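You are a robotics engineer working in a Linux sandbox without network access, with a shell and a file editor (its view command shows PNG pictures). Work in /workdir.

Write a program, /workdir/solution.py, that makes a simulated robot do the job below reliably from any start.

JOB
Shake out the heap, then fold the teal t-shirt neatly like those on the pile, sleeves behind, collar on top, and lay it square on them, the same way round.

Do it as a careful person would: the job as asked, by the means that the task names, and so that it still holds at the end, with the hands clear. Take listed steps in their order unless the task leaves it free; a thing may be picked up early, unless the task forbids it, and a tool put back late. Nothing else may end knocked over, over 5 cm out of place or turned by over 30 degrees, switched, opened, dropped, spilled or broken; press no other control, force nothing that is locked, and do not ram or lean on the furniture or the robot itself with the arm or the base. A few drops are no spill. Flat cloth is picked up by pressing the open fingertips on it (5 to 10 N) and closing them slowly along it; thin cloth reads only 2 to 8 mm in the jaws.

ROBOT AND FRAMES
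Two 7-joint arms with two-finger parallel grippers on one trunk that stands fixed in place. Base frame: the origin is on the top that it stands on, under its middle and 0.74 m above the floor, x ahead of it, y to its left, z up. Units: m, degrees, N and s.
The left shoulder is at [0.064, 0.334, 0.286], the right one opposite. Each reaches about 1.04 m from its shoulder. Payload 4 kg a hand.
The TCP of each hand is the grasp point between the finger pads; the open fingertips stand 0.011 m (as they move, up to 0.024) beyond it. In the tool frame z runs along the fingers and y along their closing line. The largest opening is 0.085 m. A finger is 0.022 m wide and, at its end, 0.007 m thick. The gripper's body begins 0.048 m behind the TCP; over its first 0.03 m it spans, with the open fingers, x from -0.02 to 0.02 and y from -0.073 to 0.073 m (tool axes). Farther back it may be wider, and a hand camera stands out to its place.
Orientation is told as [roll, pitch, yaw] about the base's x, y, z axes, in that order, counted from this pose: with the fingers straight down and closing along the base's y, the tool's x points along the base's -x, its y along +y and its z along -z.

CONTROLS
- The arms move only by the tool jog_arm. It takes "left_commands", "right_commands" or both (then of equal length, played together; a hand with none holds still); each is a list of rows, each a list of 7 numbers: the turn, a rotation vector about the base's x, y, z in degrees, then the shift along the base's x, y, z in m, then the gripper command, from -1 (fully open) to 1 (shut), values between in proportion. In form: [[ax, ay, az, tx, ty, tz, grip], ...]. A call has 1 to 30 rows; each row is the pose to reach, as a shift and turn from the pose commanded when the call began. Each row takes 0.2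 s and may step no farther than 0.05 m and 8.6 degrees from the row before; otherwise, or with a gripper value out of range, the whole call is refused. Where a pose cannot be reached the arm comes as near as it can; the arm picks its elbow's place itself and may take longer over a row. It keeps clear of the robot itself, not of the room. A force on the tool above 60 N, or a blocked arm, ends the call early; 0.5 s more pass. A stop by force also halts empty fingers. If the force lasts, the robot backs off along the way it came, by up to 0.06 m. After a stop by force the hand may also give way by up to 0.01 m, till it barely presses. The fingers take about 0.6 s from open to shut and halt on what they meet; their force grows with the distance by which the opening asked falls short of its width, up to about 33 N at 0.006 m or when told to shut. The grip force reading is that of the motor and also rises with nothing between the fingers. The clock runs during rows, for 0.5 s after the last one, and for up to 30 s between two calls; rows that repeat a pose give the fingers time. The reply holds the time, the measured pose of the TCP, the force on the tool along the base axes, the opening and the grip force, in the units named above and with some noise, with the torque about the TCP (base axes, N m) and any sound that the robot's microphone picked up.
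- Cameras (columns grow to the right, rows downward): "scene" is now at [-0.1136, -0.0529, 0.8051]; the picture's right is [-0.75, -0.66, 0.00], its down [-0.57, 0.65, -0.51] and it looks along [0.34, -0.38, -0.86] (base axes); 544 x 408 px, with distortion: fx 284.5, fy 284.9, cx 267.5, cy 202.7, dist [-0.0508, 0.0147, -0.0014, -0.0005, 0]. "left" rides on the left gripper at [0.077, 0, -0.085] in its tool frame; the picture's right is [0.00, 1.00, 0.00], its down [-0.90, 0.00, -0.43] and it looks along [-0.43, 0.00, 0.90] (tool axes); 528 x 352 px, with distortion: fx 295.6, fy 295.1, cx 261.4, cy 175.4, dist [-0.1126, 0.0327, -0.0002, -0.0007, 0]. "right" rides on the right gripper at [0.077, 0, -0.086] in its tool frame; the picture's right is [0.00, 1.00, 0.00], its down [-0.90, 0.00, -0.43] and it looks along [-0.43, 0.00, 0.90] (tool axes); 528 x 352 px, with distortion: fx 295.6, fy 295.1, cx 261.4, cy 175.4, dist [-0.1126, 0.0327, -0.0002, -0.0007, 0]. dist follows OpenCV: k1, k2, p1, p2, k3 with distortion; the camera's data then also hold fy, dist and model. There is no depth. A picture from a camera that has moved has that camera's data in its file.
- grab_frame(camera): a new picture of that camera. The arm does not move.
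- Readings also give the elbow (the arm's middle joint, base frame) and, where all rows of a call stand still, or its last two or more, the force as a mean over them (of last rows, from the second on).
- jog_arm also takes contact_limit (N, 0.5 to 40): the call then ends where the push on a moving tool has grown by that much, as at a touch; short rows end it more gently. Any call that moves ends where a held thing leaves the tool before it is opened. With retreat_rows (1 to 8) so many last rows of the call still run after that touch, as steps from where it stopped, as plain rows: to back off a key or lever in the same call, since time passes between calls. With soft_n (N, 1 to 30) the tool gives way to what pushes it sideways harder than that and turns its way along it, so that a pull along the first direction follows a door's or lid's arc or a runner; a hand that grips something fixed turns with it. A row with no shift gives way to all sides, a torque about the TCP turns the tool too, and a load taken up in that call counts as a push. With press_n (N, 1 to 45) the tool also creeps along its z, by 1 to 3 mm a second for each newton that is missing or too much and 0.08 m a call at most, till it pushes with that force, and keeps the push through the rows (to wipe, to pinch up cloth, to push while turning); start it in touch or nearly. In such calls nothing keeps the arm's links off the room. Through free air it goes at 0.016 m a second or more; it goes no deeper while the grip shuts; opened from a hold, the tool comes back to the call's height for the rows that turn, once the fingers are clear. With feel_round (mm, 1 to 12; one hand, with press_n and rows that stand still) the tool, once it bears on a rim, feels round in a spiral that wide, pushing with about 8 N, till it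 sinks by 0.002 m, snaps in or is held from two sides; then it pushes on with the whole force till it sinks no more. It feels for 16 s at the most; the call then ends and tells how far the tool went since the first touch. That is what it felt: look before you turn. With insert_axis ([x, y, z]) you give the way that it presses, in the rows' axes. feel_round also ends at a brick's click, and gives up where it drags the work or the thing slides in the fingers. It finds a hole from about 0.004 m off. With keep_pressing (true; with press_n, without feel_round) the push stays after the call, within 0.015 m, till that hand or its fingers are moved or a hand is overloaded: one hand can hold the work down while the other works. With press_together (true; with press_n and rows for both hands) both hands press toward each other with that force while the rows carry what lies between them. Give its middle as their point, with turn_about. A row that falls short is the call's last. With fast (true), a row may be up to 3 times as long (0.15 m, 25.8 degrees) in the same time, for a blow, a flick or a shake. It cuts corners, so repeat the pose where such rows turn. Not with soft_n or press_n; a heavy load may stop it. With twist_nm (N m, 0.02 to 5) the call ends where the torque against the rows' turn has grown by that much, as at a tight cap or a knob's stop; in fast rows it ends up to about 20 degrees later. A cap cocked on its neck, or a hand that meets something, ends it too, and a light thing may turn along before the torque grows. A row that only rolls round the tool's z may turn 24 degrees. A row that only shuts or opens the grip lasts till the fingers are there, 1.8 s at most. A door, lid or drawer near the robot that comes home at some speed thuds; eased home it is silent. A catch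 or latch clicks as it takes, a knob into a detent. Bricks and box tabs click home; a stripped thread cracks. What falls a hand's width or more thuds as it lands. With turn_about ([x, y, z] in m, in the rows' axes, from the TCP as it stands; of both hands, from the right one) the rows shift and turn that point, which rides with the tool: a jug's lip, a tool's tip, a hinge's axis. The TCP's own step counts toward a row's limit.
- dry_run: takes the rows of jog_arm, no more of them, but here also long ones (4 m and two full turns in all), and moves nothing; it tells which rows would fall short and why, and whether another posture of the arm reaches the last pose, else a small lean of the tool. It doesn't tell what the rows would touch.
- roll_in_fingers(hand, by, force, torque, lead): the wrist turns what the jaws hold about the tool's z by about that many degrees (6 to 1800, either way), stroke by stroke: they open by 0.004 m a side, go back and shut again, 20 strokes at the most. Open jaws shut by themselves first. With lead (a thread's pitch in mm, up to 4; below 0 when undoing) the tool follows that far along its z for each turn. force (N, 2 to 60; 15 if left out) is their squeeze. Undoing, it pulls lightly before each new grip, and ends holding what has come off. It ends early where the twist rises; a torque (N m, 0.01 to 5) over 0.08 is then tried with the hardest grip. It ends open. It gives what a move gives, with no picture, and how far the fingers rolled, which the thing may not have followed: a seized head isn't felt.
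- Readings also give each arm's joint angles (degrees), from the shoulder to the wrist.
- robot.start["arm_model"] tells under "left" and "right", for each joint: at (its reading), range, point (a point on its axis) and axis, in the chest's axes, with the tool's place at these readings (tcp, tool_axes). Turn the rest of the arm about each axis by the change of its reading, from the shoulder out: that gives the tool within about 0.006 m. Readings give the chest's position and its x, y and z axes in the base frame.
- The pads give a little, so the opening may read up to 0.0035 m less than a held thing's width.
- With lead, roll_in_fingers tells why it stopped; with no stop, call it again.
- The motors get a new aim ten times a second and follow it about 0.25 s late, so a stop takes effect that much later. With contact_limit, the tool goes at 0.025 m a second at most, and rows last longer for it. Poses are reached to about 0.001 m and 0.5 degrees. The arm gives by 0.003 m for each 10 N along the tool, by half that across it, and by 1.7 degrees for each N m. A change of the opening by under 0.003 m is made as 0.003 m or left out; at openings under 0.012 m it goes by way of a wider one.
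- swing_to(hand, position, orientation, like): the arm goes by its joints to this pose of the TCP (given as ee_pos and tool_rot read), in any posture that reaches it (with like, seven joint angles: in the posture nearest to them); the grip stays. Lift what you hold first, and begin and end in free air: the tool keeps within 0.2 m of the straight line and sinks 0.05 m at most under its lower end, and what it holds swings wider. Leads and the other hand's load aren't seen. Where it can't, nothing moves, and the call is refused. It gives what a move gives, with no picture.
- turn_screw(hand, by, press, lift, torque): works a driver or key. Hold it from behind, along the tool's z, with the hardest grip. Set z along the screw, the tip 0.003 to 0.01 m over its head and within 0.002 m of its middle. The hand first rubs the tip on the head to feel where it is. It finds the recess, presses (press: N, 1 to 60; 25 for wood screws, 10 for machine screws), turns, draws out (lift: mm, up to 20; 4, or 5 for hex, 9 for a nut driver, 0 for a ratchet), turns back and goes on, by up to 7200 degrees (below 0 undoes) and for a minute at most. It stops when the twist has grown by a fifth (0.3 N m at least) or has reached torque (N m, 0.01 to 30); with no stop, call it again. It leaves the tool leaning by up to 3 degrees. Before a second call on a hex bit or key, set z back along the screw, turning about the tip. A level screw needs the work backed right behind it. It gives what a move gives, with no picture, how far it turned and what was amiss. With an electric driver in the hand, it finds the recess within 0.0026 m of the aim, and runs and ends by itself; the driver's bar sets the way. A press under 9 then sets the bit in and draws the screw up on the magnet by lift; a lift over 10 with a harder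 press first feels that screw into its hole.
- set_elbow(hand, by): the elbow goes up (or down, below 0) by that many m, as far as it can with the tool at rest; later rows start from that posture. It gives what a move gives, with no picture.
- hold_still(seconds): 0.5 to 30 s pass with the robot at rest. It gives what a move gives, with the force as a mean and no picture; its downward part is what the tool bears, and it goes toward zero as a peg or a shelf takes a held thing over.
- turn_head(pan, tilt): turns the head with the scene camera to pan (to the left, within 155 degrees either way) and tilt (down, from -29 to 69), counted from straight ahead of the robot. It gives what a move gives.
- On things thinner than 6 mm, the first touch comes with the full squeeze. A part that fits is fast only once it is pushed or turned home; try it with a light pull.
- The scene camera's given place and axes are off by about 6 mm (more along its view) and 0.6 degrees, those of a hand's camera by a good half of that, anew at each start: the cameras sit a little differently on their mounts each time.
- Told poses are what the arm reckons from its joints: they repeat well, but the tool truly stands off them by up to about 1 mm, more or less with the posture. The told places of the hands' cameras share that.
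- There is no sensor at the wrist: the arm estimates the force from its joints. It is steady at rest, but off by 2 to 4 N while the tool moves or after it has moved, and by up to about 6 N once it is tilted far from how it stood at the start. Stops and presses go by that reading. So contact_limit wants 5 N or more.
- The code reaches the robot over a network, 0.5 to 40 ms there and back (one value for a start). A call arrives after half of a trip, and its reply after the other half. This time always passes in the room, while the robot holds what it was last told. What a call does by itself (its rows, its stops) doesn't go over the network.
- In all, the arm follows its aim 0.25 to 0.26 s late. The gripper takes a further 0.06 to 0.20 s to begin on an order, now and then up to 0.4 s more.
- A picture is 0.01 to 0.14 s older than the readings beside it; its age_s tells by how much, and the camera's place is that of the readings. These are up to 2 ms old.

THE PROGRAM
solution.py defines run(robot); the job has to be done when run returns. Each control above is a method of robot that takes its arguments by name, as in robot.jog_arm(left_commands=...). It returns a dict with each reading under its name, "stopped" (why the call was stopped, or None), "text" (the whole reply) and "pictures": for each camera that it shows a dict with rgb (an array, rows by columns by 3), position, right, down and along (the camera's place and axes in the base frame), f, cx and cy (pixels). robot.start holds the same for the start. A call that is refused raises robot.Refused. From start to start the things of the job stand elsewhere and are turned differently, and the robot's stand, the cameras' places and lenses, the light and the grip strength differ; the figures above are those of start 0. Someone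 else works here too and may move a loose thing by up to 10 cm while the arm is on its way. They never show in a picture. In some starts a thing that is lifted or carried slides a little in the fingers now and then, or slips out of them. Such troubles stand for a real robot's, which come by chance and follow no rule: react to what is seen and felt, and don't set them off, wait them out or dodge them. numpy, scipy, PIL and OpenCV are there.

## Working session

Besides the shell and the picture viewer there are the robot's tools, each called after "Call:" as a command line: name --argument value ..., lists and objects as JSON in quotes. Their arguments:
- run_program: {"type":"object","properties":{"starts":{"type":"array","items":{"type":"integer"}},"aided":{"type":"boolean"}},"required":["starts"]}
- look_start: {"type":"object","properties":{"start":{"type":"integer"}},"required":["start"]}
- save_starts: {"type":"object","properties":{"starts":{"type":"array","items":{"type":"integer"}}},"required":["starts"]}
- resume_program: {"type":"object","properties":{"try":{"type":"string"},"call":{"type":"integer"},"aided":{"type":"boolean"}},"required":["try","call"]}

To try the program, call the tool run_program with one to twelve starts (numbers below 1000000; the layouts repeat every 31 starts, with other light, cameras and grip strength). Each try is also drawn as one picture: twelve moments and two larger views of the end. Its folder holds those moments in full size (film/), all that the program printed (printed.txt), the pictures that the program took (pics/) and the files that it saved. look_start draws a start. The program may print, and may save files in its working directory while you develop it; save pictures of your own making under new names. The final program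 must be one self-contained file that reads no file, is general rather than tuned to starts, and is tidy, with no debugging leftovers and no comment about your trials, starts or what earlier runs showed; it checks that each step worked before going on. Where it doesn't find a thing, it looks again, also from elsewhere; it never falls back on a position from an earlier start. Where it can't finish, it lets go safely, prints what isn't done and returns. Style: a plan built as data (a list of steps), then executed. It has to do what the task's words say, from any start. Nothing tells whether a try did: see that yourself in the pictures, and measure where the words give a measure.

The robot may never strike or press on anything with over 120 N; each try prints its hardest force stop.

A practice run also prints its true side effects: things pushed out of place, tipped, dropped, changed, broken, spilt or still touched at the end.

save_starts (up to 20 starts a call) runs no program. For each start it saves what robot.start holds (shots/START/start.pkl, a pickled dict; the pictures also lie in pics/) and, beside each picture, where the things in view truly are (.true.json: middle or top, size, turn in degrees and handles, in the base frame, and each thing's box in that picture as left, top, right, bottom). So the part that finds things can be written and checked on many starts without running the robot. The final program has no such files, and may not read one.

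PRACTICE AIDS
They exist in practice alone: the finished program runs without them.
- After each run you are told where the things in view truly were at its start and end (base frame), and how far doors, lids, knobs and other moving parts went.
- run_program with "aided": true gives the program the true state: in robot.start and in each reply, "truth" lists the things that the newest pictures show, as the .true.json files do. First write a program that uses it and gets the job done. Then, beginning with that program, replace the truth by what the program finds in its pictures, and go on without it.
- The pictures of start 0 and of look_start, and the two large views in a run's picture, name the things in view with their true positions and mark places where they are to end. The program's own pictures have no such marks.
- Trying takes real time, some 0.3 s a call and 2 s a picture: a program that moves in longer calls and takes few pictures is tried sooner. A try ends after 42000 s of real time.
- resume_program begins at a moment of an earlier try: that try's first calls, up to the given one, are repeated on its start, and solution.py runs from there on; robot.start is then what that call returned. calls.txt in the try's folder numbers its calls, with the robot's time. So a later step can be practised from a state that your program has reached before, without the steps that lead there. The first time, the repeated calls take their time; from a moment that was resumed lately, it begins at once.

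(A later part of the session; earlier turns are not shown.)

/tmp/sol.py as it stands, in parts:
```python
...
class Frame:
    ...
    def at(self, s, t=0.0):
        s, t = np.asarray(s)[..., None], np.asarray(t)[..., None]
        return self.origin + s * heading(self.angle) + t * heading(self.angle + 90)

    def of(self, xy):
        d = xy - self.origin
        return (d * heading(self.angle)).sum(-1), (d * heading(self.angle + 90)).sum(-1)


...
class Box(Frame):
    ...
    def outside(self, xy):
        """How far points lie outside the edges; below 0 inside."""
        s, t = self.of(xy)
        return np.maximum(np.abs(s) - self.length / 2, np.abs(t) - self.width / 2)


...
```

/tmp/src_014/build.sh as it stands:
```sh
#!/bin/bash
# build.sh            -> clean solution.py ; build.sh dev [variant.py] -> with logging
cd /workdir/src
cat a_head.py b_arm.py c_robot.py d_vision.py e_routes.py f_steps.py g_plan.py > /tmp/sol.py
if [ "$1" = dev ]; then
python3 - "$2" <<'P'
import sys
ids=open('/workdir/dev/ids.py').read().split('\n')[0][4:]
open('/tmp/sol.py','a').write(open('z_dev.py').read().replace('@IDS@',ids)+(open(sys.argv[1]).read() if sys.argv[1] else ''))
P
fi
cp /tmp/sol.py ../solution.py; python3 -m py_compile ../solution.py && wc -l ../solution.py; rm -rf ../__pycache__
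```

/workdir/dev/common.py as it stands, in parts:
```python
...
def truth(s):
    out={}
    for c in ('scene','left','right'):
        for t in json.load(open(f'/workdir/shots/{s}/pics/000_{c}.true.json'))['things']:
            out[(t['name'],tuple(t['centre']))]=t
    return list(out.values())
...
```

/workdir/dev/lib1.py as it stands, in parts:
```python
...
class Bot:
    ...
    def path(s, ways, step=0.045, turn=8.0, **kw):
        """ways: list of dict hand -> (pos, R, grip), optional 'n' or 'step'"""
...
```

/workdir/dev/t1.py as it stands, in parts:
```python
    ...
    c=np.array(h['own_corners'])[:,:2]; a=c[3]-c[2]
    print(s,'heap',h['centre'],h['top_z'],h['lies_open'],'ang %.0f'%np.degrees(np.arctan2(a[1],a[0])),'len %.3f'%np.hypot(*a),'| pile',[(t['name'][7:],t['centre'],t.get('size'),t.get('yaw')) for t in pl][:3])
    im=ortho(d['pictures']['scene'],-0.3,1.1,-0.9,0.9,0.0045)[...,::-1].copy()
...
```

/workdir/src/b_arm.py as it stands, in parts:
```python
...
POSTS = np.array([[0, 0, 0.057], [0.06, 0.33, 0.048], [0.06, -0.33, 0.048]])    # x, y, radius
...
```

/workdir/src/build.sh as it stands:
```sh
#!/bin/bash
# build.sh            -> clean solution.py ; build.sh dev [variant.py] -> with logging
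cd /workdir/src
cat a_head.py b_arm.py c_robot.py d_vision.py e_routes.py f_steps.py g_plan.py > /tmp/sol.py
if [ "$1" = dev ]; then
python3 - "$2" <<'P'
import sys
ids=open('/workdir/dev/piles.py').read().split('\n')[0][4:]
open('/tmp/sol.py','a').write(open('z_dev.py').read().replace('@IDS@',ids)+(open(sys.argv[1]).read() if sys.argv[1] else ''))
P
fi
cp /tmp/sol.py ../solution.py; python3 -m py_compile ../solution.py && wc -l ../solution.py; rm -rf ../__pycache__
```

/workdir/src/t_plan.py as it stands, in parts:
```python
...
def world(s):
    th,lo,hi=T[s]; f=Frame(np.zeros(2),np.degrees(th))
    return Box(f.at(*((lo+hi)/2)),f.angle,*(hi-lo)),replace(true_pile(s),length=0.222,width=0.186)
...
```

```bash
cd /workdir/src; cat z_dev.py v12.py t_mock.py t_plan.py t_state.py
```

```text
# ================================================================ DEV
import time, traceback
_LOG=open('log.txt','w',buffering=1); _T0=time.time(); _JOB=[None]; _N=[0]; _STEP=['']; _CALLS=[0]; _RESUME=[None]
def _r(x):
    if isinstance(x,np.ndarray): return np.round(x,3).tolist()
    if isinstance(x,(float,np.floating)): return round(float(x),3)
    return x
def log(*a):
    t=_JOB[0].rig.state['time_s'] if _JOB[0] else 0
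    print('%6.1f %5.0f'%(t,time.time()-_T0),*[_r(x) for x in a],file=_LOG)
def _hands(rig):
    return ' '.join('%s w%.4f g%.0f z%.3f F%s'%(h[0],rig.state[h+'_width'],rig.state[h+'_gripper_force'],rig.state[h+'_ee_pos'][2],rig.state[h+'_contact_force']) for h in HANDS)
_call=Rig.call
def _call2(self,name,**a):
    try: out=_call(self,name,**a)
    except Trouble as e: log('   REFUSED',name,a.get('hand'),_r(np.array(a.get('position',0))),str(e)[:260]); raise
    _CALLS[0]+=1
    if out.get('stopped'): log('   STOP',name,out['stopped'][:120])
    for l in out.get('text','').split('\n'):
        if name!='set_elbow' and 'out of reach' in l or 'sound' in l or 'heard' in l or 'short' in l: log('   NOTE',l[:200])
    if name=='set_elbow' or name=='swing_to' and self.elbow_drift(a['hand'])>0.03: log('  ',name,a['hand'],self.elbow_drift(a['hand']),self.state[a['hand']+'_joint angles'])
    if name=='jog_arm':
        for h in HANDS:
            e=norm(Arm(h,self.pose(h)).elbow-self.state[h+'_elbow'])
            if e>0.13 and h+'_commands' in a: log('   elbow off',h,e,'twist',round(float(Arm(h,self.pose(h)).twist)),self.state[h+'_joint angles'])
    if name=='grab_frame' and self.state.get(a['camera']+'_ee_pos',[0,0,1])[2]>0.22:
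        for t in out.get('truth') or []:
            if t['name']=='teal t-shirt': log('   truth own',t['own_corners'],'neck',t['neck'],'top',t['top_z'],'open',t['lies_open'],*(['corners',t['corners']] if _STEP[0] in ('size','check','return') else []))
    return out
Rig.call=_call2
def _after(cls,name,f):
    g=getattr(cls,name)
    def w(self,*a,**k):
        out=g(self,*a,**k); f(self,out,*a,**k); return out
    setattr(cls,name,w)
_after(Rig,'work_fingers',lambda s,o,h,g,**k:len(g)>1 and log('   regrip',_hands(s)))
_after(Rig,'pinch',lambda s,o,*a,**k:log('   pinched',_hands(s)))
_after(Job,'stretch',lambda s,o,*a:log('   taut',o[4],_hands(s.rig)))
_after(Job,'measure_pile',lambda s,o,*a:log('   pile',s.pile.origin,s.pile.angle,s.pile.length,s.pile.width,s.pile.top))
_fb=fit_box
def fit_box(*a):
    f=_fb(*a); log('   box',f.origin,f.angle,f.length,f.width,'sticks',f.outside(a[0]).max()); return f
_after(Job,'front_is_up',lambda s,o,*a:log('   front up',o))
_after(Rig,'feel_height',lambda s,o,*a:log('   felt',o))
_app=Rig.approach
def _app2(self,route):
    log('   route %.1f'%route.cost,*['%s at %s yaw %.0f lean %.0f/%.0f'%(h[0],_r(p[1,:2]),p[1,3],norm(p[1,4:]),norm(p[:,4:]).max()) for h,p in route.poses.items()])
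    if _JOB[0] is not None and getattr(_JOB[0],'_view',None) is not None:
        v,name=_JOB[0]._view; im=cv2.imread(name)
        if im is not None:
            for h,p in route.poses.items():
                def px(xy): return tuple(int(round((v.ticks[-1]-c)/v.cell)) for c in v.frame.of(xy)[::-1])
                d=0.022*heading(p[1,3]+90); cv2.line(im,px(p[1,:2]-d),px(p[1,:2]+d),(0,0,255) if h=='left' else (255,0,255),1)
                cv2.circle(im,px(p[1,:2]),2,(0,0,255),-1)
            cv2.imwrite(name,im)
    return _app(self,route)
Rig.approach=_app2
def _saved(job,out,*a,**k):
    v=out[0]; _N[0]+=1; name='v%02d_%s.png'%(_N[0],_STEP[0].replace(' ',''))
    im=v.rgb[...,::-1].astype(np.uint8).copy(); im[~v.clear]//=2
    if job.pile is not None: im[(np.abs(job.pile.outside(v.xy))<0.001)&(np.indices(im.shape[:2]).sum(0)%6<2)]=(0,255,255)
    cv2.imwrite(name,im[::-1,::-1]); job._view=(v,name); log('   look',name,out[1],'eye',v.picture.position)
_after(Job,'look',_saved)
def _widths(job,*a,**k):
    s,t=job.flat.of(job.outline)
    log('   outline s',s.min(),s.max(),' '.join('%.2f:%.0f/%.0f'%(st,-1000*job.out(-1,st),1000*job.out(1,st)) for st in (0.03,0.06,0.12,0.18,0.24,0.3,0.36,0.4)))
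_after(Job,'fold_side',_widths); _after(Job,'measure_flat',_widths); _after(Job,'align_strip',_widths); _after(Job,'calibrate',lambda j,o:log('   cameras',{h:_r(e) for h,e in j.rig.camera_error.items()})); _after(TopView,'shift_from',lambda v,o,*a:log('   shifted',*o)); _after(Job,'trim',_widths)
_after(Job,'shift_under',lambda s,o,*a:log('   shift',a[0],o))
import pickle,dataclasses
def _pack(x):
    if dataclasses.is_dataclass(x): return ('DC',type(x).__name__,{k:_pack(v) for k,v in vars(x).items()})
    if isinstance(x,TopView): return ('TV',dict(x.picture.data,position=x.picture.position),x.picture.clear>0,_pack(x.frame),x.height,-x.ticks[0],x.cell)
    if isinstance(x,dict): return {k:_pack(v) for k,v in x.items()}
    if isinstance(x,list): return [_pack(v) for v in x]
    return x
def _unpack(x):
    if isinstance(x,tuple) and x and isinstance(x[0],str) and x[0]=='DC':
        c=globals()[x[1]]; names={f.name for f in dataclasses.fields(c)}; return c(**{k:_unpack(v) for k,v in x[2].items() if k in names})
    if isinstance(x,tuple) and x and isinstance(x[0],str) and x[0]=='TV':
        p=Picture(x[1],BODY_BALLS[:1,:3],[0],False); p.clear=x[2].astype(np.float32); return TopView(p,_unpack(x[3]),x[4],x[5],x[6])
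    if isinstance(x,dict): return {k:_unpack(v) for k,v in x.items()}
    if isinstance(x,list): return [_unpack(v) for v in x]
    return x
def _dump(job,name):
    pickle.dump(_pack({k:v for k,v in dict(vars(job),_cam=job.rig.camera_error).items() if k not in ('rig','_view')}),open(name,'wb'))
def resume(run,call,step,**over):
    def load(job):
        vars(job).update(_unpack(pickle.load(open('/workdir/runs/%s/state_%03d.pkl'%(run,call),'rb')))); vars(job).update(over); job.rig.camera_error=getattr(job,'_cam',{}); _CALLS[0]=call
    _RESUME[0]=(load,step)
def _trace(rig,tag):
    out=rig.robot.grab_frame(camera='scene'); _CALLS[0]+=1; _N[0]+=1
    cv2.imwrite('s%02d_%s.png'%(_N[0],tag),np.array(out['pictures']['scene']['rgb'])[...,::-1])
    t=[t for t in out.get('truth') or [] if t['name']=='teal t-shirt']
    log('   trace',tag,*[(h[0],_r(rig.pose(h)[:3]),_r(rig.pose(h)[3:].round())) for h in HANDS],*[(k,t[0][k]) for k in ('centre','neck','corners') if t])
class _Over(Exception): pass
_CAP=[1e9]; _END=[None,False]
for _s in PLAN:
    def _mk(st):
        def act(job,*a):
            _JOB[0]=job
            if _RESUME[0]:
                if _RESUME[0][1]!=st.name: return None
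                _RESUME[0][0](job); _RESUME[0]=None
            if job.rig.state['time_s']>_CAP[0] and st.name not in ('check','return','clear'): raise _Over()
            if _END[0]==st.name and _END[1]: raise _Over()
            if st.name=='check': _END[1]=True
            _STEP[0]=st.name; log('STEP',st.name,'after call',_CALLS[0]); _dump(job,'state_%03d.pkl'%_CALLS[0])
            try: return getattr(job,name)(*a)
            except Trouble as e: log('TROUBLE',e,'->',e.then,_hands(job.rig)); raise
            except _Over: raise
            except Exception: log(traceback.format_exc()); raise
        name=st.action.__name__; return act
    _s.action=_mk(_s); _s.needed=(lambda need,name:lambda job:_RESUME[0][1]==name if _RESUME[0] else need(job))(_s.needed,_s.name)
_IDS=@IDS@
def which(robot):
    t=[t for t in robot.start.get('truth') or [] if 'folded' in t['name']]
    if not t: return -1
    return min(_IDS,key=lambda s:np.abs(np.array(_IDS[s])-t[0]['centre'][:2]).sum())
_run=run
def run(robot):
    if 'variant' in globals(): variant(which(robot))
    try: _run(robot)
    except _Over: log('TIME CAP')
    log('END')
def _aim(job,*a,**k):
    log('   lays',{k:(_r(v.frame.origin),_r(v.frame.angle),v.forward,v.on_pile,_r(v.cost)) for k,v in dict(job.flat_lays,shaken=job.shaken_lay).items() if v},'place',job.place.origin)
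_after(Job,'find',_aim)
def _close(job,*a,**k):
    rig,pile=job.rig,job.pile
    if not hasattr(rig.robot,'dry_run'): return
    opts=[(float(Arm(h,p).strain(pile))+abs(w)/60+abs(l-30)/10,h,p) for h in HANDS for w in (0,30,-30,60,-60) for l in (30,15,0)
          for p in [np.r_[pile.at(0.09)+(0.05+l/300)*heading(pile.angle+w),0.15+(30-l)/500,pile.angle+w,l*heading(pile.angle+w)]]]
    c,h,p=min(opts,key=lambda o:o[0])
    if rig.travel({h:p,other_hand(h):rig.rests(other_hand(h))[2]}):
        cv2.imwrite('close%02d.png'%_N[0],rig.picture(h).rgb[...,::-1].astype(np.uint8))
        q=p.copy(); q[2]+=0.1; rig.swing(h,q)
_cs=Job.check_stack; _FORCE=[0]
def _cs2(job):
    try: _cs(job)
    finally:
        with suppress(Trouble):
            v,p=job.view,job.pile; top,mis=v.locate(job.pile_view,p)
            log('   RESULT',tuple(round(float(x),3) for x in (p.outside(v.outline(job.folded_in(v,p.origin))).max(),*p.of(top.origin),wrap(top.angle-p.angle),mis)))
        if _CLOSE[0]: _close(job)
    if _FORCE[0]: _FORCE[0]-=1; raise Trouble('forced','shake')
Job.check_stack=_cs2; _CLOSE=[True]
_V={10:dict(CARRY_SPLAY=20),20:dict(CARRY_SPLAY=20),13:dict(CARRY_SPLAY=20)}
def variant(s):
    globals().update(_V.get(s,{})); log('variant',s,_V.get(s))
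_CAP[0]=640
"""python3 t_mock.py starts... : runs ../solution.py (dev build) on a kinematic mock"""
import sys,os,time,pickle,glob,json; sys.path.insert(0,'/workdir/dev')
from common import truth,load,loadpic
import numpy as np, cv2
SRC=open('/workdir/solution.py').read()
TAB=pickle.load(open('/workdir/dev/tables.pkl','rb'))
HEAP=np.array([(0.13,0),(0.11,0.05),(0.085,0.055),(0.06,0.08),(0.02,0.065),(-0.04,0.06),(-0.08,0.045),(-0.07,0.015),(-0.12,0.005),(-0.095,-0.075),(-0.075,-0.07),(-0.05,-0.087),(0.03,-0.095),(0.08,-0.075)])
def half(p): return np.array(list(p)+[(s,-t) for s,t in p[::-1]])
FLAT=half([(0.008,0),(0,0.055),(0.02,0.095),(0.06,0.16),(0.11,0.22),(0.18,0.2),(0.19,0.16),(0.415,0.16)])
SHAKEN=half([(0.03,0),(0.03,0.16),(0.22,0.165),(0.27,0.21),(0.33,0.21),(0.28,0.08),(0.24,0)])
DOTS=[((0.0,0),(230,225,50)),((0.02,-0.034),(40,170,90)),((0.06,-0.034),(45,125,220)),((0.08,0),(140,80,200)),((0.06,0.034),(200,60,65)),((0.02,0.034),(240,130,70))]
def terms(G,a,pile):
    g=type('g',(),G)
    body=g.gap_between(a.balls[...,:-1,:],g.ARM_RADII[:-1],g.BODY_BALLS[:,:3],g.BODY_BALLS[:,3])
    own=(g.norm(a.balls[...,:7,:]-a.shoulder)-g.ARM_RADII[:7]-0.07).min(-1)
    low=(a.balls[...,2:6,2]-g.ARM_RADII[2:6]).min(-1)
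    return 'span %.2f bend %.0f twist %.0f rad %.2f body %.3f own %.3f low %.3f'%(a.span,a.bend,a.twist,a.radius,body,own,low)
def mock(s):
    os.makedirs(f'/tmp/mock/{s}',exist_ok=True); os.chdir(f'/tmp/mock/{s}')
    for f in glob.glob('*.png'): os.remove(f)
    G={}; exec(SRC,G); g=type('g',(),G); Frame,R=G['Frame'],G['Rotation']
    tr=truth(s); p=[t for t in tr if 'folded' in t['name'] and t['centre'][2]>0.02][0]
    pile=G['Box'](np.array(p['centre'][:2]),p['yaw']+90,0.222,0.184,0.04)
    oc=np.array([t for t in tr if t['name']=='teal t-shirt'][0]['own_corners'])[:,:2]
    W=dict(frame=Frame(oc[2:].mean(0),G['bearing'](oc[3]-oc[2])),poly=HEAP,dots=None,taut=0.41)
    class Refused(Exception): pass
    class Rob:
        def __init__(self):
            self.start=dict(load(s),truth=tr); self.st={k:v for k,v in self.start.items() if k not in ('pictures','truth')}; self.t=0; self.cpu=time.process_time()
        def axes(self,h): return R.from_euler('xyz',self.st[h+'_tool_rot'],degrees=True).as_matrix()*[-1,1,-1]
        def put(self,h,pos,ax):
            st=self.st; st[h+'_ee_pos']=list(map(float,pos)); st[h+'_tool_rot']=R.from_matrix(ax*[-1,1,-1]).as_euler('xyz',degrees=True).tolist()
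            lean=np.degrees(np.arccos(np.clip(-ax[2,2],-1,1)))*G['unit'](-ax[:2,2]); pose=np.r_[pos-G['tcp_shift'](ax),0,lean]
            x,y,_=ax[:,0]@G['tool_axes'](pose); pose[3]=-np.degrees(np.arctan2(y,x)); a=G['Arm'](h,pose)
            st[h+'_elbow']=a.elbow.tolist(); st[h+'_joint angles']=[0,10,0,90,0,80,float(a.twist)*(-1 if h=='left' else 1)]
            return a
        def out(self,dt,stopped=None,**k):
            self.t+=dt+time.process_time()-self.cpu; self.st['time_s']=self.t; o=dict(self.st,stopped=stopped,text='',**k); self.cpu=time.process_time(); return o
        def swing_to(self,hand,position,orientation,like):
            a=self.put(hand,position,R.from_euler('xyz',orientation,degrees=True).as_matrix()*[-1,1,-1]); return self.out(5)
        def set_elbow(self,**k): return self.out(2)
        def turn_head(self,**k): return self.out(1)
        def hold_still(self,seconds): return self.out(seconds)
        def jog_arm(self,fast=False,press_n=None,contact_limit=None,**k):
            c={h[:-9]:np.array(v) for h,v in k.items() if h.endswith('_commands')}; n=len(next(iter(c.values()))); m=3 if fast else 1; stopped=None
            base={h:(np.array(self.st[h+'_ee_pos']),self.axes(h)) for h in c}
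            for h,rows in c.items():
                if len(rows)!=n or n>30: raise Refused('count')
                r=np.vstack([np.zeros(7),rows]); q=R.from_rotvec(r[:,:3],degrees=True)
                if np.linalg.norm(np.diff(r[:,3:6],axis=0),axis=1).max()>0.05*m or np.degrees((q[1:]*q[:-1].inv()).magnitude()).max()>8.6*m: raise Refused('step too far')
            worst=0
            for i in range(n):
                A={h:self.put(h,base[h][0]+c[h][i,3:6],R.from_rotvec(c[h][i,:3],degrees=True).as_matrix()@base[h][1]) if h in c else self.put(h,np.array(self.st[h+'_ee_pos']),self.axes(h)) for h in ('left','right')}
                v=[float(A[h].strain(None if G['_STEP'][0] in ('fetch','return') else pile)) for h in A]+[float(A['left'].crowding(A['right'].balls))]
                if max(v)>worst: worst=max(v); why=np.round(v,1).tolist(),i,n,G['_STEP'][0],terms(G,A['left' if v[0]>v[1] else 'right'],pile)
                if contact_limit and len(c)==1 and self.st[list(c)[0]+'_ee_pos'][2]<0.067: h=list(c)[0]; self.st[h+'_ee_pos'][2]=0.066; stopped='force'; break
                if contact_limit and len(c)==2 and np.linalg.norm(np.subtract(self.st['left_ee_pos'],self.st['right_ee_pos']))>W['taut']-0.035: stopped='force'; break
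            if worst>4: G['log']('   MOCK strain l,r,crowd',why)
            for h in c:
                gap=(1-c[h][-1,6])*0.0425; self.st[h+'_width']=max(gap,0.006); self.st[h+'_gripper_force']=30 if gap<1e-4 else 0
            return self.out(0.2*n+0.5+(2 if press_n or contact_limit else 0),stopped)
        def grab_frame(self,camera):
            if camera=='scene': return self.out(0,pictures=self.start['pictures'])
            t=time.process_time()
            d=dict(self.start['pictures'][camera]); ax=self.axes(camera); ca=ax@G['HAND_CAMERA_AXES']; ca/=np.linalg.norm(ca,axis=0)
            d.update(position=np.array(self.st[camera+'_ee_pos'])+ax@G['HAND_CAMERA'],right=ca[:,0],down=ca[:,1],along=ca[:,2])
            im=np.zeros_like(d['rgb']); im[:]=(190,155,105); d['rgb']=im; P=G['Picture'](d,np.zeros((0,3)),[],False,{'left':(0.004,-0.006),'right':(-0.007,0.002)}[camera])
            def poly(xy,z,col):
                xy=np.vstack([np.linspace(a,b,12) for a,b in zip(xy,np.roll(xy,-1,0))]); px=P.pixels(G['lifted'](xy,z)); px=px[px[:,0]>-9000]
                if len(px)>2: cv2.fillPoly(im,[np.round(px*16).astype(np.int32)],col,cv2.LINE_AA,4)
            def dots(f,z):
                for (a,b),col in DOTS: poly(G['ring'](f.at(a,b),0.018),z,col)
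            poly(pile.at(*(np.array([(1,1),(1,-1),(-1,-1),(-1,1)])*[0.111,0.092]).T),0.03,(65,170,170)); dots(Frame(pile.at(-0.015),pile.angle+180),0.04)
            xy=W['frame'].at(*W['poly'].T); z=W.get('z',0.008)
            poly(xy,z,(65,170,170))
            if W['dots']: dots(W['dots'],z)
            self.cpu+=time.process_time()-t
            return self.out(0,pictures={camera:d})
    Rob.Refused=Refused
    J=G['Job']; sal=J.shake_and_lay
    def sal2(self,lay,*a,**k):
        W['taut']=lay.width+0.01; o=sal(self,lay,*a,**k); W.update(frame=lay.frame if lay.run<0.35 else Frame(lay.frame.at(0.035),lay.frame.angle),poly=SHAKEN if lay.run<0.35 else FLAT,dots=None,z=0.008)
        if lay.run<0.35 and ((self.rig_first_left_is_3)!=lay.forward): W['dots']=Frame(lay.frame.at(0.2),lay.frame.angle+180)
        return o
    J.shake_and_lay=sal2
    pin=G['Rig'].pinch
    def pin2(self,route,*a,**k):
        job=G['_JOB'][0]; step=G['_STEP'][0]
        if os.environ.get('KEYS')==step:
            for h,ps in route.poses.items():
                for q in ps: a_=G['Arm'](h,q); G['log']('   MOCK key',h[0],np.round(q[:3],2).tolist(),np.round(q[3:]).tolist(),round(float(a_.strain(pile)),1),terms(G,a_,pile))
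        if step=='shake': job.rig_first_left_is_3=bool(np.linalg.norm(route.poses['left'][1,:2]-oc[3])<0.06)
        if 'side' in step:
            k_=1 if 'left' in step else -1; q=W['poly'].copy(); q[:,1]=k_*np.minimum(k_*q[:,1],0.092); W['poly']=q
        if step=='half':
            f=Frame(pile.at(-0.34),pile.angle) if job.on_pile else W['frame']; W.update(frame=Frame(f.at(0.34),f.angle),poly=np.array([(1,1),(1,-1),(-1,-1),(-1,1)])*[0.112,0.092],dots=Frame(f.at(0.325),f.angle+180),z=0.06 if job.on_pile else 0.02)
        if step=='stack': W.update(frame=pile,dots=Frame(pile.at(-0.015),pile.angle+180),z=0.06)
        return pin(self,route,*a,**k)
    G['Rig'].pinch=pin2
    pp=J.push_pile
    def pp2(self,goal):
        pp(self,goal); pile.origin=self.pile.origin
        if G['_STEP'][0]=='return': W.update(dots=Frame(pile.at(-0.015),pile.angle+180))
    J.push_pile=pp2
    ron=J.route_on
    def ron2(self,keys):
        r=ron(self,keys)
        if os.environ.get('KEYS')=='on':
            for h,ps in r.poses.items():
                for q in ps: a_=G['Arm'](h,q); G['log']('   MOCK key',h[0],np.round(q[:3],2).tolist(),np.round(q[3:]).tolist(),round(float(a_.strain(pile)),1),terms(G,a_,pile))
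        return r
    J.route_on=ron2
    try: G['run'](Rob())
    except Exception as e:
        import traceback; G['log']('CRASH',traceback.format_exc())
    return s
if __name__=='__main__':
    from multiprocessing import Pool
    cv2.setNumThreads(1)
    L=[int(a) for a in sys.argv[1:]] or list(range(31))
    for s in Pool(2).imap(mock,L):
        lines=open(f'/tmp/mock/{s}/log.txt').read().split('\n')
        print(s,'t',lines[-2].split()[0] if lines[-2].split() else '','routes',' '.join(l.split()[3] for l in lines if ' route ' in l),*['\n     '+l[15:190] for l in lines if 'TROUBLE' in l or 'MOCK' in l or 'Error' in l])
from t_lib import *
T=pickle.load(open('/workdir/dev/tables.pkl','rb'))
def world(s):
    th,lo,hi=T[s]; f=Frame(np.zeros(2),np.degrees(th))
    return Box(f.at(*((lo+hi)/2)),f.angle,*(hi-lo)),replace(true_pile(s),length=0.222,width=0.186)
def show(l): return '-' if not l else '%s %4.0f %s%s %5.1f'%(l.frame.origin.round(2),wrap(l.frame.angle),'F' if l.forward else 'B','p' if l.on_pile else ' ',l.cost)
def one(s):
    t=time.process_time(); table,pile=world(s); place=plan_pile_place(pile)
    land=lambda p:solve_either([k[-8:] for k in carry_tracks(p,p)],p).cost
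    fl={f:plan_flat_lay(table,pile,place,f) for f in (True,False)}; sh=plan_shaken_lay(table,pile,fl)
    push=[] if place is pile else [solve_either([push_track(a,b)]) for a,b in ((pile,place),(place,pile))]
    return '%2d d %.2f land %3.0f>%3.0f %s | %s | %s | sh %s | %.0fs'%(s,norm(place.origin-pile.origin),land(pile),land(place),[(list(r.keys)[0][0],round(r.cost)) for r in push],show(fl[True]),show(fl[False]),show(sh),time.process_time()-t)
if __name__=='__main__':
    from multiprocessing import Pool
    for l in Pool(2).imap(one,[int(a) for a in sys.argv[1:]] or (5,7,8,9,10,12,13,17,20,22,23,24,25,27,1,2,3,4,6,11,16,18,21,26,0,15,19,28,29,30,14)): print(l,flush=True)
"""helpers to load saved job states with the present source"""
import re,os
from t_lib import *
import dataclasses,t_lib
def _unpack(x):
    if isinstance(x,tuple) and x and isinstance(x[0],str) and x[0]=='DC':
        c=getattr(t_lib,x[1]); names={f.name for f in dataclasses.fields(c)}; return c(**{k:_unpack(v) for k,v in x[2].items() if k in names})
    if isinstance(x,tuple) and x and isinstance(x[0],str) and x[0]=='TV':
        p=Picture(x[1],BODY_BALLS[:1,:3],[0],False); p.clear=x[2].astype(np.float32); return TopView(p,_unpack(x[3]),x[4],x[5],x[6])
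    if isinstance(x,dict): return {k:_unpack(v) for k,v in x.items()}
    if isinstance(x,list): return [_unpack(v) for v in x]
    return x
def state(run,step,n=0):
    d=glob.glob(f'/workdir/runs/{run}')[0]; T=open(d+'/log.txt').read(); ms=list(re.finditer(r'STEP %s after call (\d+)'%step,T))
    if not ms: return None
    m=ms[n]; job=Job.__new__(Job); vars(job).update(_unpack(pickle.load(open(d+'/state_%03d.pkl'%int(m[1]),'rb'))))
    necks=re.findall(r'neck (\[.*?\])',T[:m.start()]); job.true_neck=np.array(json.loads(necks[-1])) if necks else None
    return job
def px(v,xy): return tuple(int(round((v.ticks[-1]-c)/v.cell)) for c in v.frame.of(xy)[::-1])
def grid(ims,cols):
    ims=ims+[np.zeros_like(ims[0])]*(-len(ims)%cols); cv2.imwrite('/workdir/pics/v.png',np.vstack([np.hstack(ims[i:i+cols]) for i in range(0,len(ims),cols)]))
```

```bash
cd /workdir; ls runs | tr '\n' ' '; echo; for d in runs/01[4-7]_*; do s=${d##*start}; l=$((s%31)); case $l in 1|2|3|4|6|11|16|18|21|26) echo $d $l $(ls $d | grep '^v' | tr '\n' ' ');; esac; done; cat dev/steps.py dev/mont.py
```

```text
004_start8 005_start12 005_start22 005_start27 005_start5 006_start8 007_start10 007_start12 007_start13 007_start17 007_start20 007_start22 007_start24 007_start27 007_start5 007_start7 007_start8 007_start9 008_start10 008_start12 008_start13 008_start17 008_start20 008_start22 008_start24 008_start27 008_start5 008_start7 008_start8 008_start9 009_start12 009_start17 009_start22 009_start24 009_start27 009_start5 010_start24 011_start0 011_start1 011_start11 011_start14 011_start15 011_start2 011_start22 011_start24 011_start3 011_start5 011_start7 011_start9 012_start0 012_start1 012_start11 012_start2 012_start21 012_start3 012_start5 012_start7 013_start0 013_start1 013_start14 013_start15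 013_start2 013_start21 013_start22 013_start24 013_start3 013_start5 013_start7 013_start9 014_start1 014_start12 014_start13 014_start17 014_start19 014_start24 014_start25 014_start27 014_start29 014_start4 014_start5 014_start7 015_start31 015_start32 015_start34 015_start35 015_start36 015_start39 015_start42 015_start45 015_start47 015_start49 015_start58 015_start60 016_start31 016_start32 016_start34 016_start36 016_start39 016_start42 016_start44 016_start45 016_start47 016_start48 016_start58 016_start60 017_start62 017_start63 017_start67 017_start70 017_start75 017_start76 017_start78 017_start79 017_start82 017_start83 017_start88 017_start89 018_start106 018_start109 018_start110 018_start111 018_start113 018_start114 018_start119 018_start94 018_start95 018_start97 018_start98 018_start99 019_start106 020_start124 020_start125 020_start126 020_start128 020_start129 020_start130 020_start137 020_start140 020_start142 020_start143 020_start145 020_start150 021_start156 021_start157 021_start159 021_start160 021_start161 021_start162 021_start163 021_start164 021_start165 021_start167 021_start173 021_start176 022_start186 022_start191 022_start196 022_start197 022_start199 022_start200 022_start203 022_start206 022_start209 022_start210 022_start214 022_start216 023_start222 023_start224 023_start225 023_start226 023_start229 023_start230 023_start231 023_start232 023_start234 023_start240 023_start242 023_start244 024_start251 024_start253 024_start256 024_start258 024_start261 024_start262 024_start264 024_start267 024_start268 024_start270 024_start274 024_start277 
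runs/014_start1 1 v01_find.png v02_find.png v03_shake.png v04_spread.png v05_measure.png v06_measure.png v07_leftside.png v08_rightside.png v09_stack.png v10_stack.png v11_stack.png
runs/014_start4 4 v01_find.png v02_find.png v03_shake.png v04_spread.png v05_measure.png
runs/015_start32 1 v01_find.png v02_find.png v03_shake.png v04_shake.png v05_shake.png v06_shake.png v07_shake.png v08_shake.png v09_shake.png
runs/015_start34 3 v01_find.png v02_find.png v03_shake.png v04_shake.png v05_shake.png v06_shake.png v07_shake.png v08_shake.png v09_shake.png
runs/015_start35 4 v01_find.png v02_find.png v03_shake.png v04_shake.png v05_shake.png v06_shake.png v07_shake.png v08_shake.png v09_shake.png
runs/015_start42 11 v01_find.png v02_find.png v03_shake.png v04_shake.png v05_shake.png v06_shake.png v07_shake.png v08_shake.png v09_shake.png
runs/015_start47 16 v01_find.png v02_find.png v03_shake.png v04_shake.png v05_shake.png v06_shake.png v07_shake.png v08_shake.png v09_shake.png
runs/015_start49 18 v01_find.png v02_find.png v03_shake.png v04_shake.png v05_shake.png v06_shake.png v07_shake.png v08_shake.png v09_shake.png
runs/016_start32 1 v01_find.png v02_find.png v03_shake.png v04_spread.png v05_measure.png v06_leftside.png v07_rightside.png
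runs/016_start34 3 v01_find.png v02_find.png v03_shake.png v04_spread.png v05_shake.png v06_shake.png v07_shake.png v08_spread.png v09_measure.png
runs/016_start42 11 v01_find.png v02_find.png v03_shake.png v04_spread.png v05_measure.png v06_measure.png v07_spread.png v08_shake.png v09_spread.png
runs/016_start47 16 v01_find.png v02_find.png v03_shake.png v04_shake.png v05_spread.png v06_measure.png v07_measure.png v08_measure.png v09_measure.png
runs/017_start63 1 v01_find.png v02_find.png v03_shake.png v04_spread.png v05_measure.png v06_leftside.png v07_rightside.png v08_rightside.png
runs/017_start78 16 v01_find.png v02_find.png v03_shake.png v04_spread.png v05_measure.png v06_measure.png v07_leftside.png v08_rightside.png v09_check.png
runs/017_start83 21 v01_find.png v02_find.png v03_shake.png v04_spread.png v05_measure.png v06_leftside.png v07_leftside.png v08_rightside.png v09_check.png
runs/017_start88 26 v01_find.png v02_find.png v03_shake.png v04_spread.png v05_measure.png v06_measure.png v07_leftside.png v08_rightside.png v09_check.png
"""steps.py 'runglob ...' [steps] [size] [crop]: one row per run, last view of each step (first pass)"""
import sys,glob,os,cv2,numpy as np
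runs=[d for g in sys.argv[1].split() for d in sorted(glob.glob('/workdir/runs/'+g))]
steps=(sys.argv[2] if len(sys.argv)>2 else 'measure,leftside,rightside,trim,check').split(',')
size=int(sys.argv[3]) if len(sys.argv)>3 else 380; crop=int(sys.argv[4]) if len(sys.argv)>4 else 150
rows=[]
for d in runs:
    fs=sorted(glob.glob(d+'/v*.png')); end=[i for i,f in enumerate(fs) if 'check' in f]; fs=fs[:end[0]+1] if end else fs; row=[]
    for st in steps:
        f=[f for f in fs if st in os.path.basename(f)]
        if not f: row.append(np.zeros((size,size,3),np.uint8)); continue
        im=cv2.imread(f[-1]); c=len(im)//2; k=100 if st in('check','size') else crop; im=cv2.resize(im[c-k:c+k,c-k:c+k],(size,size),interpolation=cv2.INTER_CUBIC)
        cv2.putText(im,os.path.basename(d).replace('start','')+' '+os.path.basename(f[-1])[1:-4],(2,14),0,0.45,(0,0,255),1); row.append(im)
    rows.append(np.hstack(row))
cv2.imwrite('/workdir/pics/v.png',np.vstack(rows))
import sys, cv2, numpy as np, glob
def mont(files, cols, out, scale=1.0, crop=None):
    ims=[]
    for f in files:
        im=cv2.imread(f) if isinstance(f,str) else f
        if isinstance(f,str):
            if f.endswith('_left.png') or f.endswith('_right.png'): im=im[::-1,::-1].copy()
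        if crop: im=im[crop[1]:crop[3],crop[0]:crop[2]]
        if scale!=1: im=cv2.resize(im,None,fx=scale,fy=scale,interpolation=cv2.INTER_AREA if scale<1 else cv2.INTER_CUBIC)
        im=np.ascontiguousarray(im)
        if isinstance(f,str):
            p=f.split('/'); cv2.putText(im,[q for q in p if 'start' in q][0].split('_')[-1][5:]+':'+p[-1][:-4] if 'start' in f else p[-1],(3,14),0,0.45,(0,0,255),1)
        ims.append(im)
    H=max(i.shape[0] for i in ims); W=max(i.shape[1] for i in ims)
    rows=(len(ims)+cols-1)//cols; M=np.zeros((rows*H,cols*W,3),np.uint8)
    for k,i in enumerate(ims): M[k//cols*H:k//cols*H+i.shape[0],k%cols*W:k%cols*W+i.shape[1]]=i
    cv2.imwrite(out,M)
if __name__=='__main__':
    mont(sys.argv[3:],int(sys.argv[1]),'/workdir/pics/v.png',float(sys.argv[2]))
```

```bash
cd /workdir; python3 dev/steps.py '016_start32 017_start63 017_start78 017_start83 017_start88' spread,measure,leftside,rightside,check 330 165
```

```text
(no output)
```

View /workdir/pics/v.png

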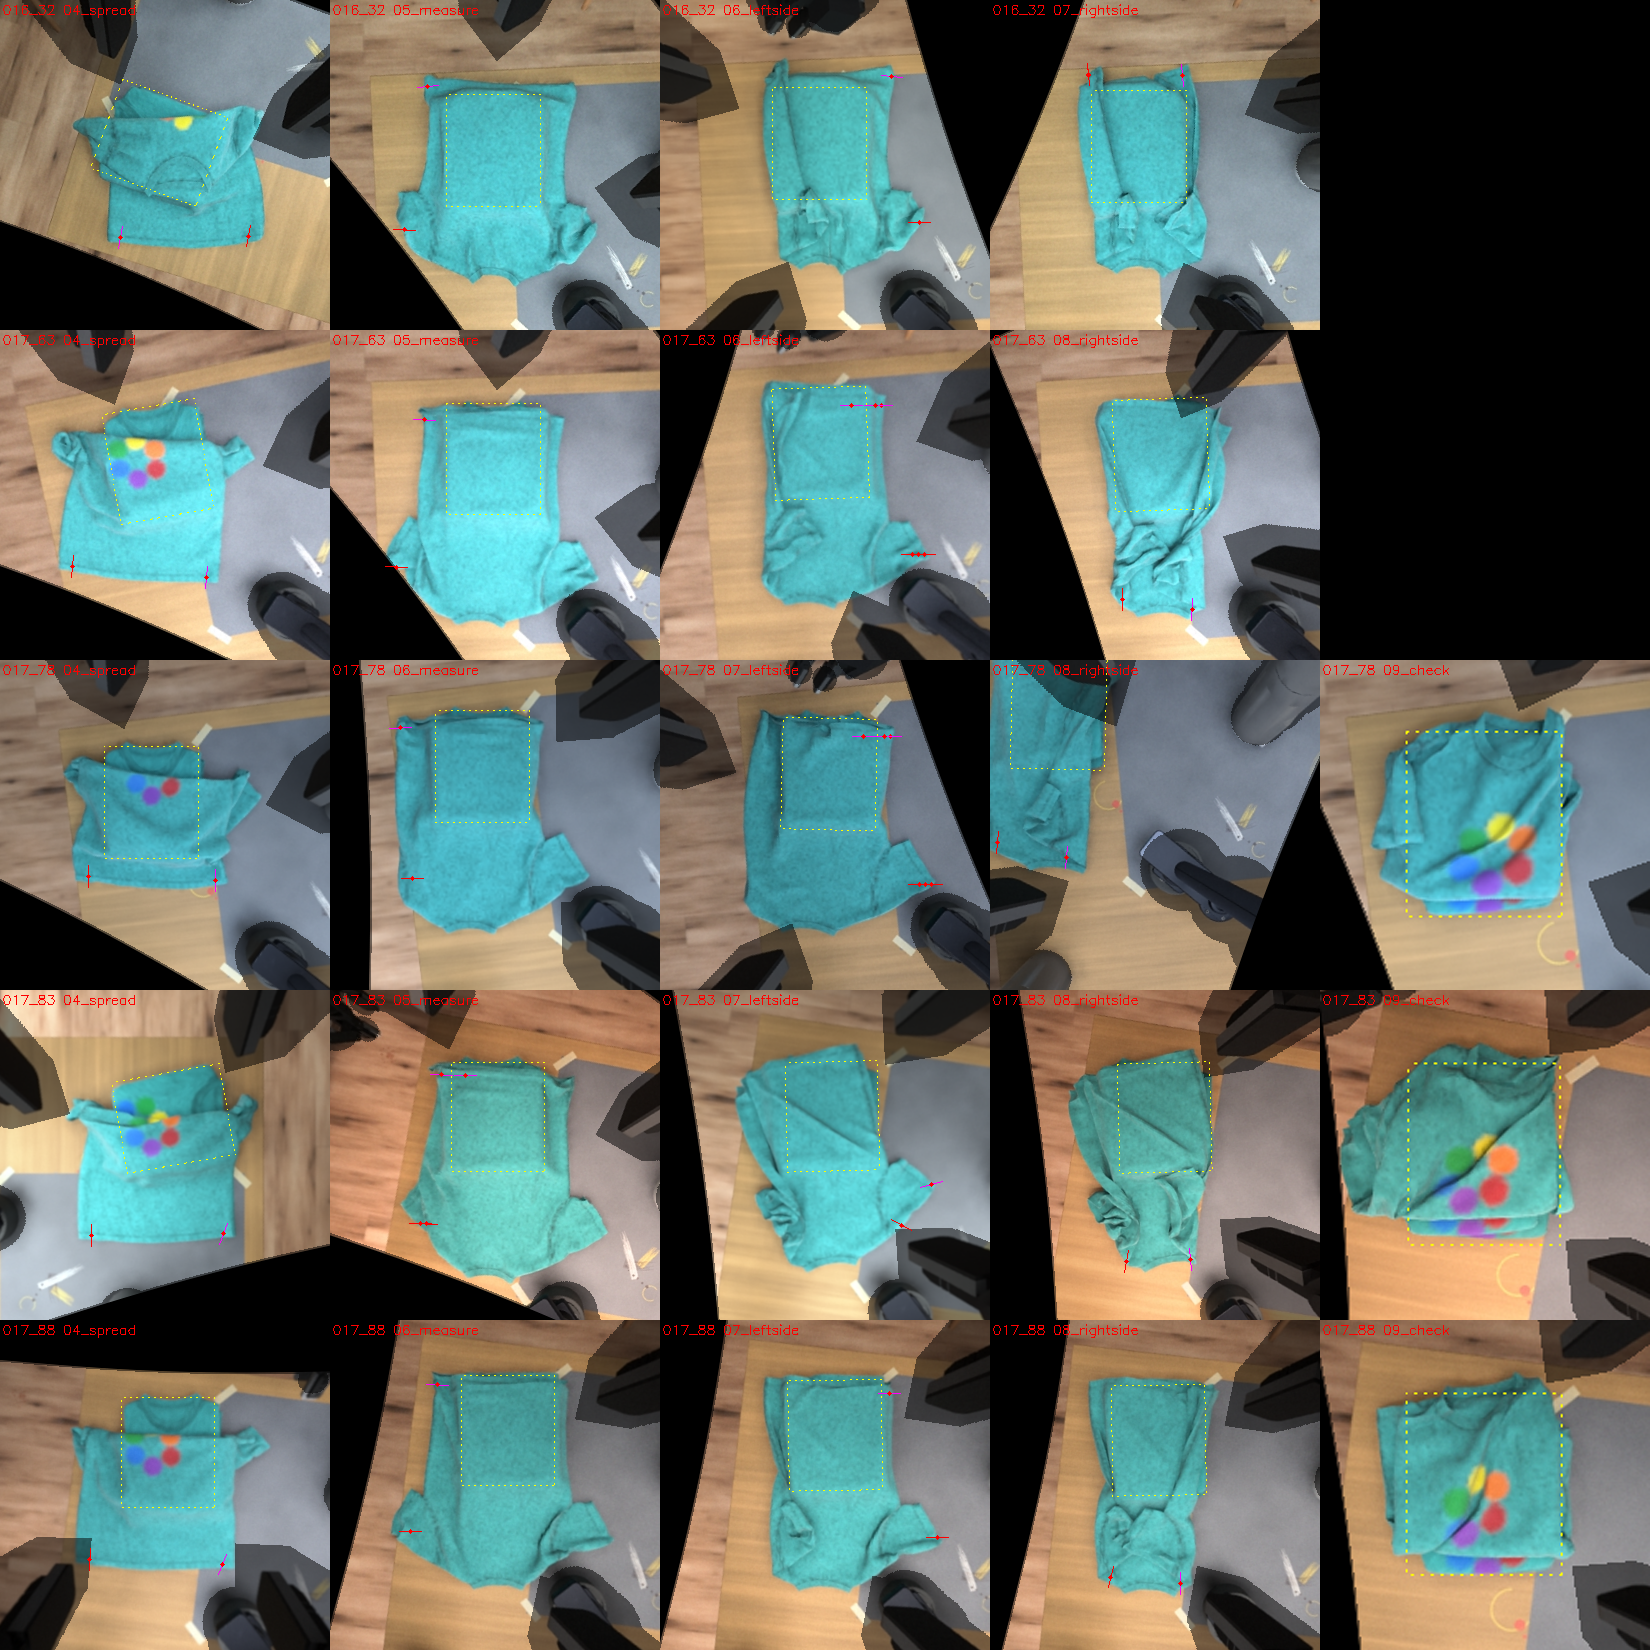

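```bash
cd /workdir/src; ./build.sh >/dev/null; cat t_lib.py; cat > /tmp/b1.py <<'E'
import sys; sys.path.insert(0,'/workdir/src')
from t_plan import *
ims=[]
for l in (1,2,3,4,6,11,16,18,21,26):
    table,pile=world(l); pile=replace(pile,length=0.229,width=0.189)
    ts=np.arange(0,0.5,0.001)
    room=lambda s,side: ts[table.outside(pile.at(s,side*ts))<0].max()
    ahead=[ts[table.outside(pile.at(0.1145+ts,t))<0].max() if (table.outside(pile.at(0.1145+ts,t))<0).any() else -1 for t in (0.135,-0.135)]
    oc=np.array([t for t in truth(l) if t['name']=='teal t-shirt'][0]['own_corners'])[:,:2]
    print(l,'ang %.0f'%((pile.angle-table.angle+45)%90-45),'left room at sleeve %.3f hem %.3f'%(room(-0.14,1),room(0.1,1)),'right %.3f'%room(-0.14,-1),'ahead',np.round(ahead,3),'posts',np.round(np.array(pile.of(POSTS[:,:2])).T,2).tolist(),'tips',np.round(np.array(pile.of(oc[2:])).T,2).tolist())
E
python3 /tmp/b1.py
```

```text
import sys,time,pickle,glob,json; sys.path.insert(0,'/workdir/dev')
from common import truth,loadpic,load
exec(''.join(open('/workdir/src/'+f).read() for f in ('a_head.py','b_arm.py','c_robot.py','d_vision.py','e_routes.py','f_steps.py','g_plan.py')))
def pic(path):
    return Picture(loadpic(path),BODY_BALLS[:,:3],BODY_BALLS[:,3],'scene' not in path)
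def true_pile(s):
    p=[t for t in truth(s%31) if 'folded' in t['name'] and t['centre'][2]>0.02][0]
    return Box(np.array(p['centre'][:2]),p['yaw']+90,0.229,0.189,0.042)
def draw(v,*masks):
    im=v.rgb[...,::-1].astype(np.uint8).copy()
    for m,c in zip(masks,[(0,0,255),(255,0,0),(0,255,255),(255,0,255),(255,255,255)]):
        im[m&~v.morph(m,cv2.MORPH_ERODE,0.001)]=c
    return np.ascontiguousarray(im[::-1,::-1])
from mont import mont
1 ang -2 left room at sleeve 0.240 hem 0.250 right 0.356 ahead [0.039 0.051] posts [[-0.32, -0.19], [-0.52, 0.08], [-0.04, -0.37]] tips [[-0.23, -0.05], [-0.36, 0.1]]
2 ang -4 left room at sleeve 0.195 hem 0.209 right 0.325 ahead [0.059 0.076] posts [[-0.37, -0.18], [-0.57, 0.08], [-0.08, -0.36]] tips [[-0.19, -0.07], [-0.36, 0.05]]
3 ang 8 left room at sleeve 0.206 hem 0.172 right 0.435 ahead [0.066 0.028] posts [[-0.29, -0.14], [-0.44, 0.16], [-0.05, -0.37]] tips [[-0.2, -0.02], [-0.28, 0.17]]
4 ang 7 left room at sleeve 0.191 hem 0.162 right 0.499 ahead [0.072 0.039] posts [[-0.4, -0.14], [-0.55, 0.15], [-0.14, -0.37]] tips [[-0.19, -0.03], [-0.3, 0.15]]
6 ang -2 left room at sleeve 0.194 hem 0.200 right 0.499 ahead [0.046 0.053] posts [[-0.33, -0.23], [-0.52, 0.04], [-0.05, -0.42]] tips [[-0.26, -0.11], [-0.38, 0.05]]
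11 ang 1 left room at sleeve 0.227 hem 0.223 right 0.499 ahead [0.039 0.035] posts [[-0.33, -0.13], [-0.52, 0.15], [-0.05, -0.32]] tips [[-0.25, 0.01], [-0.33, 0.2]]
16 ang -8 left room at sleeve 0.175 hem 0.207 right 0.461 ahead [0.023 0.059] posts [[-0.31, -0.23], [-0.53, 0.02], [-0.01, -0.39]] tips [[-0.25, -0.15], [-0.36, 0.02]]
18 ang -2 left room at sleeve 0.168 hem 0.176 right 0.396 ahead [0.027 0.036] posts [[-0.33, -0.21], [-0.53, 0.05], [-0.05, -0.4]] tips [[-0.26, -0.09], [-0.41, 0.05]]
21 ang 11 left room at sleeve 0.201 hem 0.155 right 0.360 ahead [0.089 0.041] posts [[-0.4, -0.12], [-0.53, 0.18], [-0.16, -0.36]] tips [[-0.25, -0.04], [-0.38, 0.12]]
26 ang 8 left room at sleeve 0.217 hem 0.186 right 0.419 ahead [0.078 0.043] posts [[-0.34, -0.13], [-0.49, 0.17], [-0.09, -0.35]] tips [[-0.3, -0.05], [-0.3, 0.16]]
```

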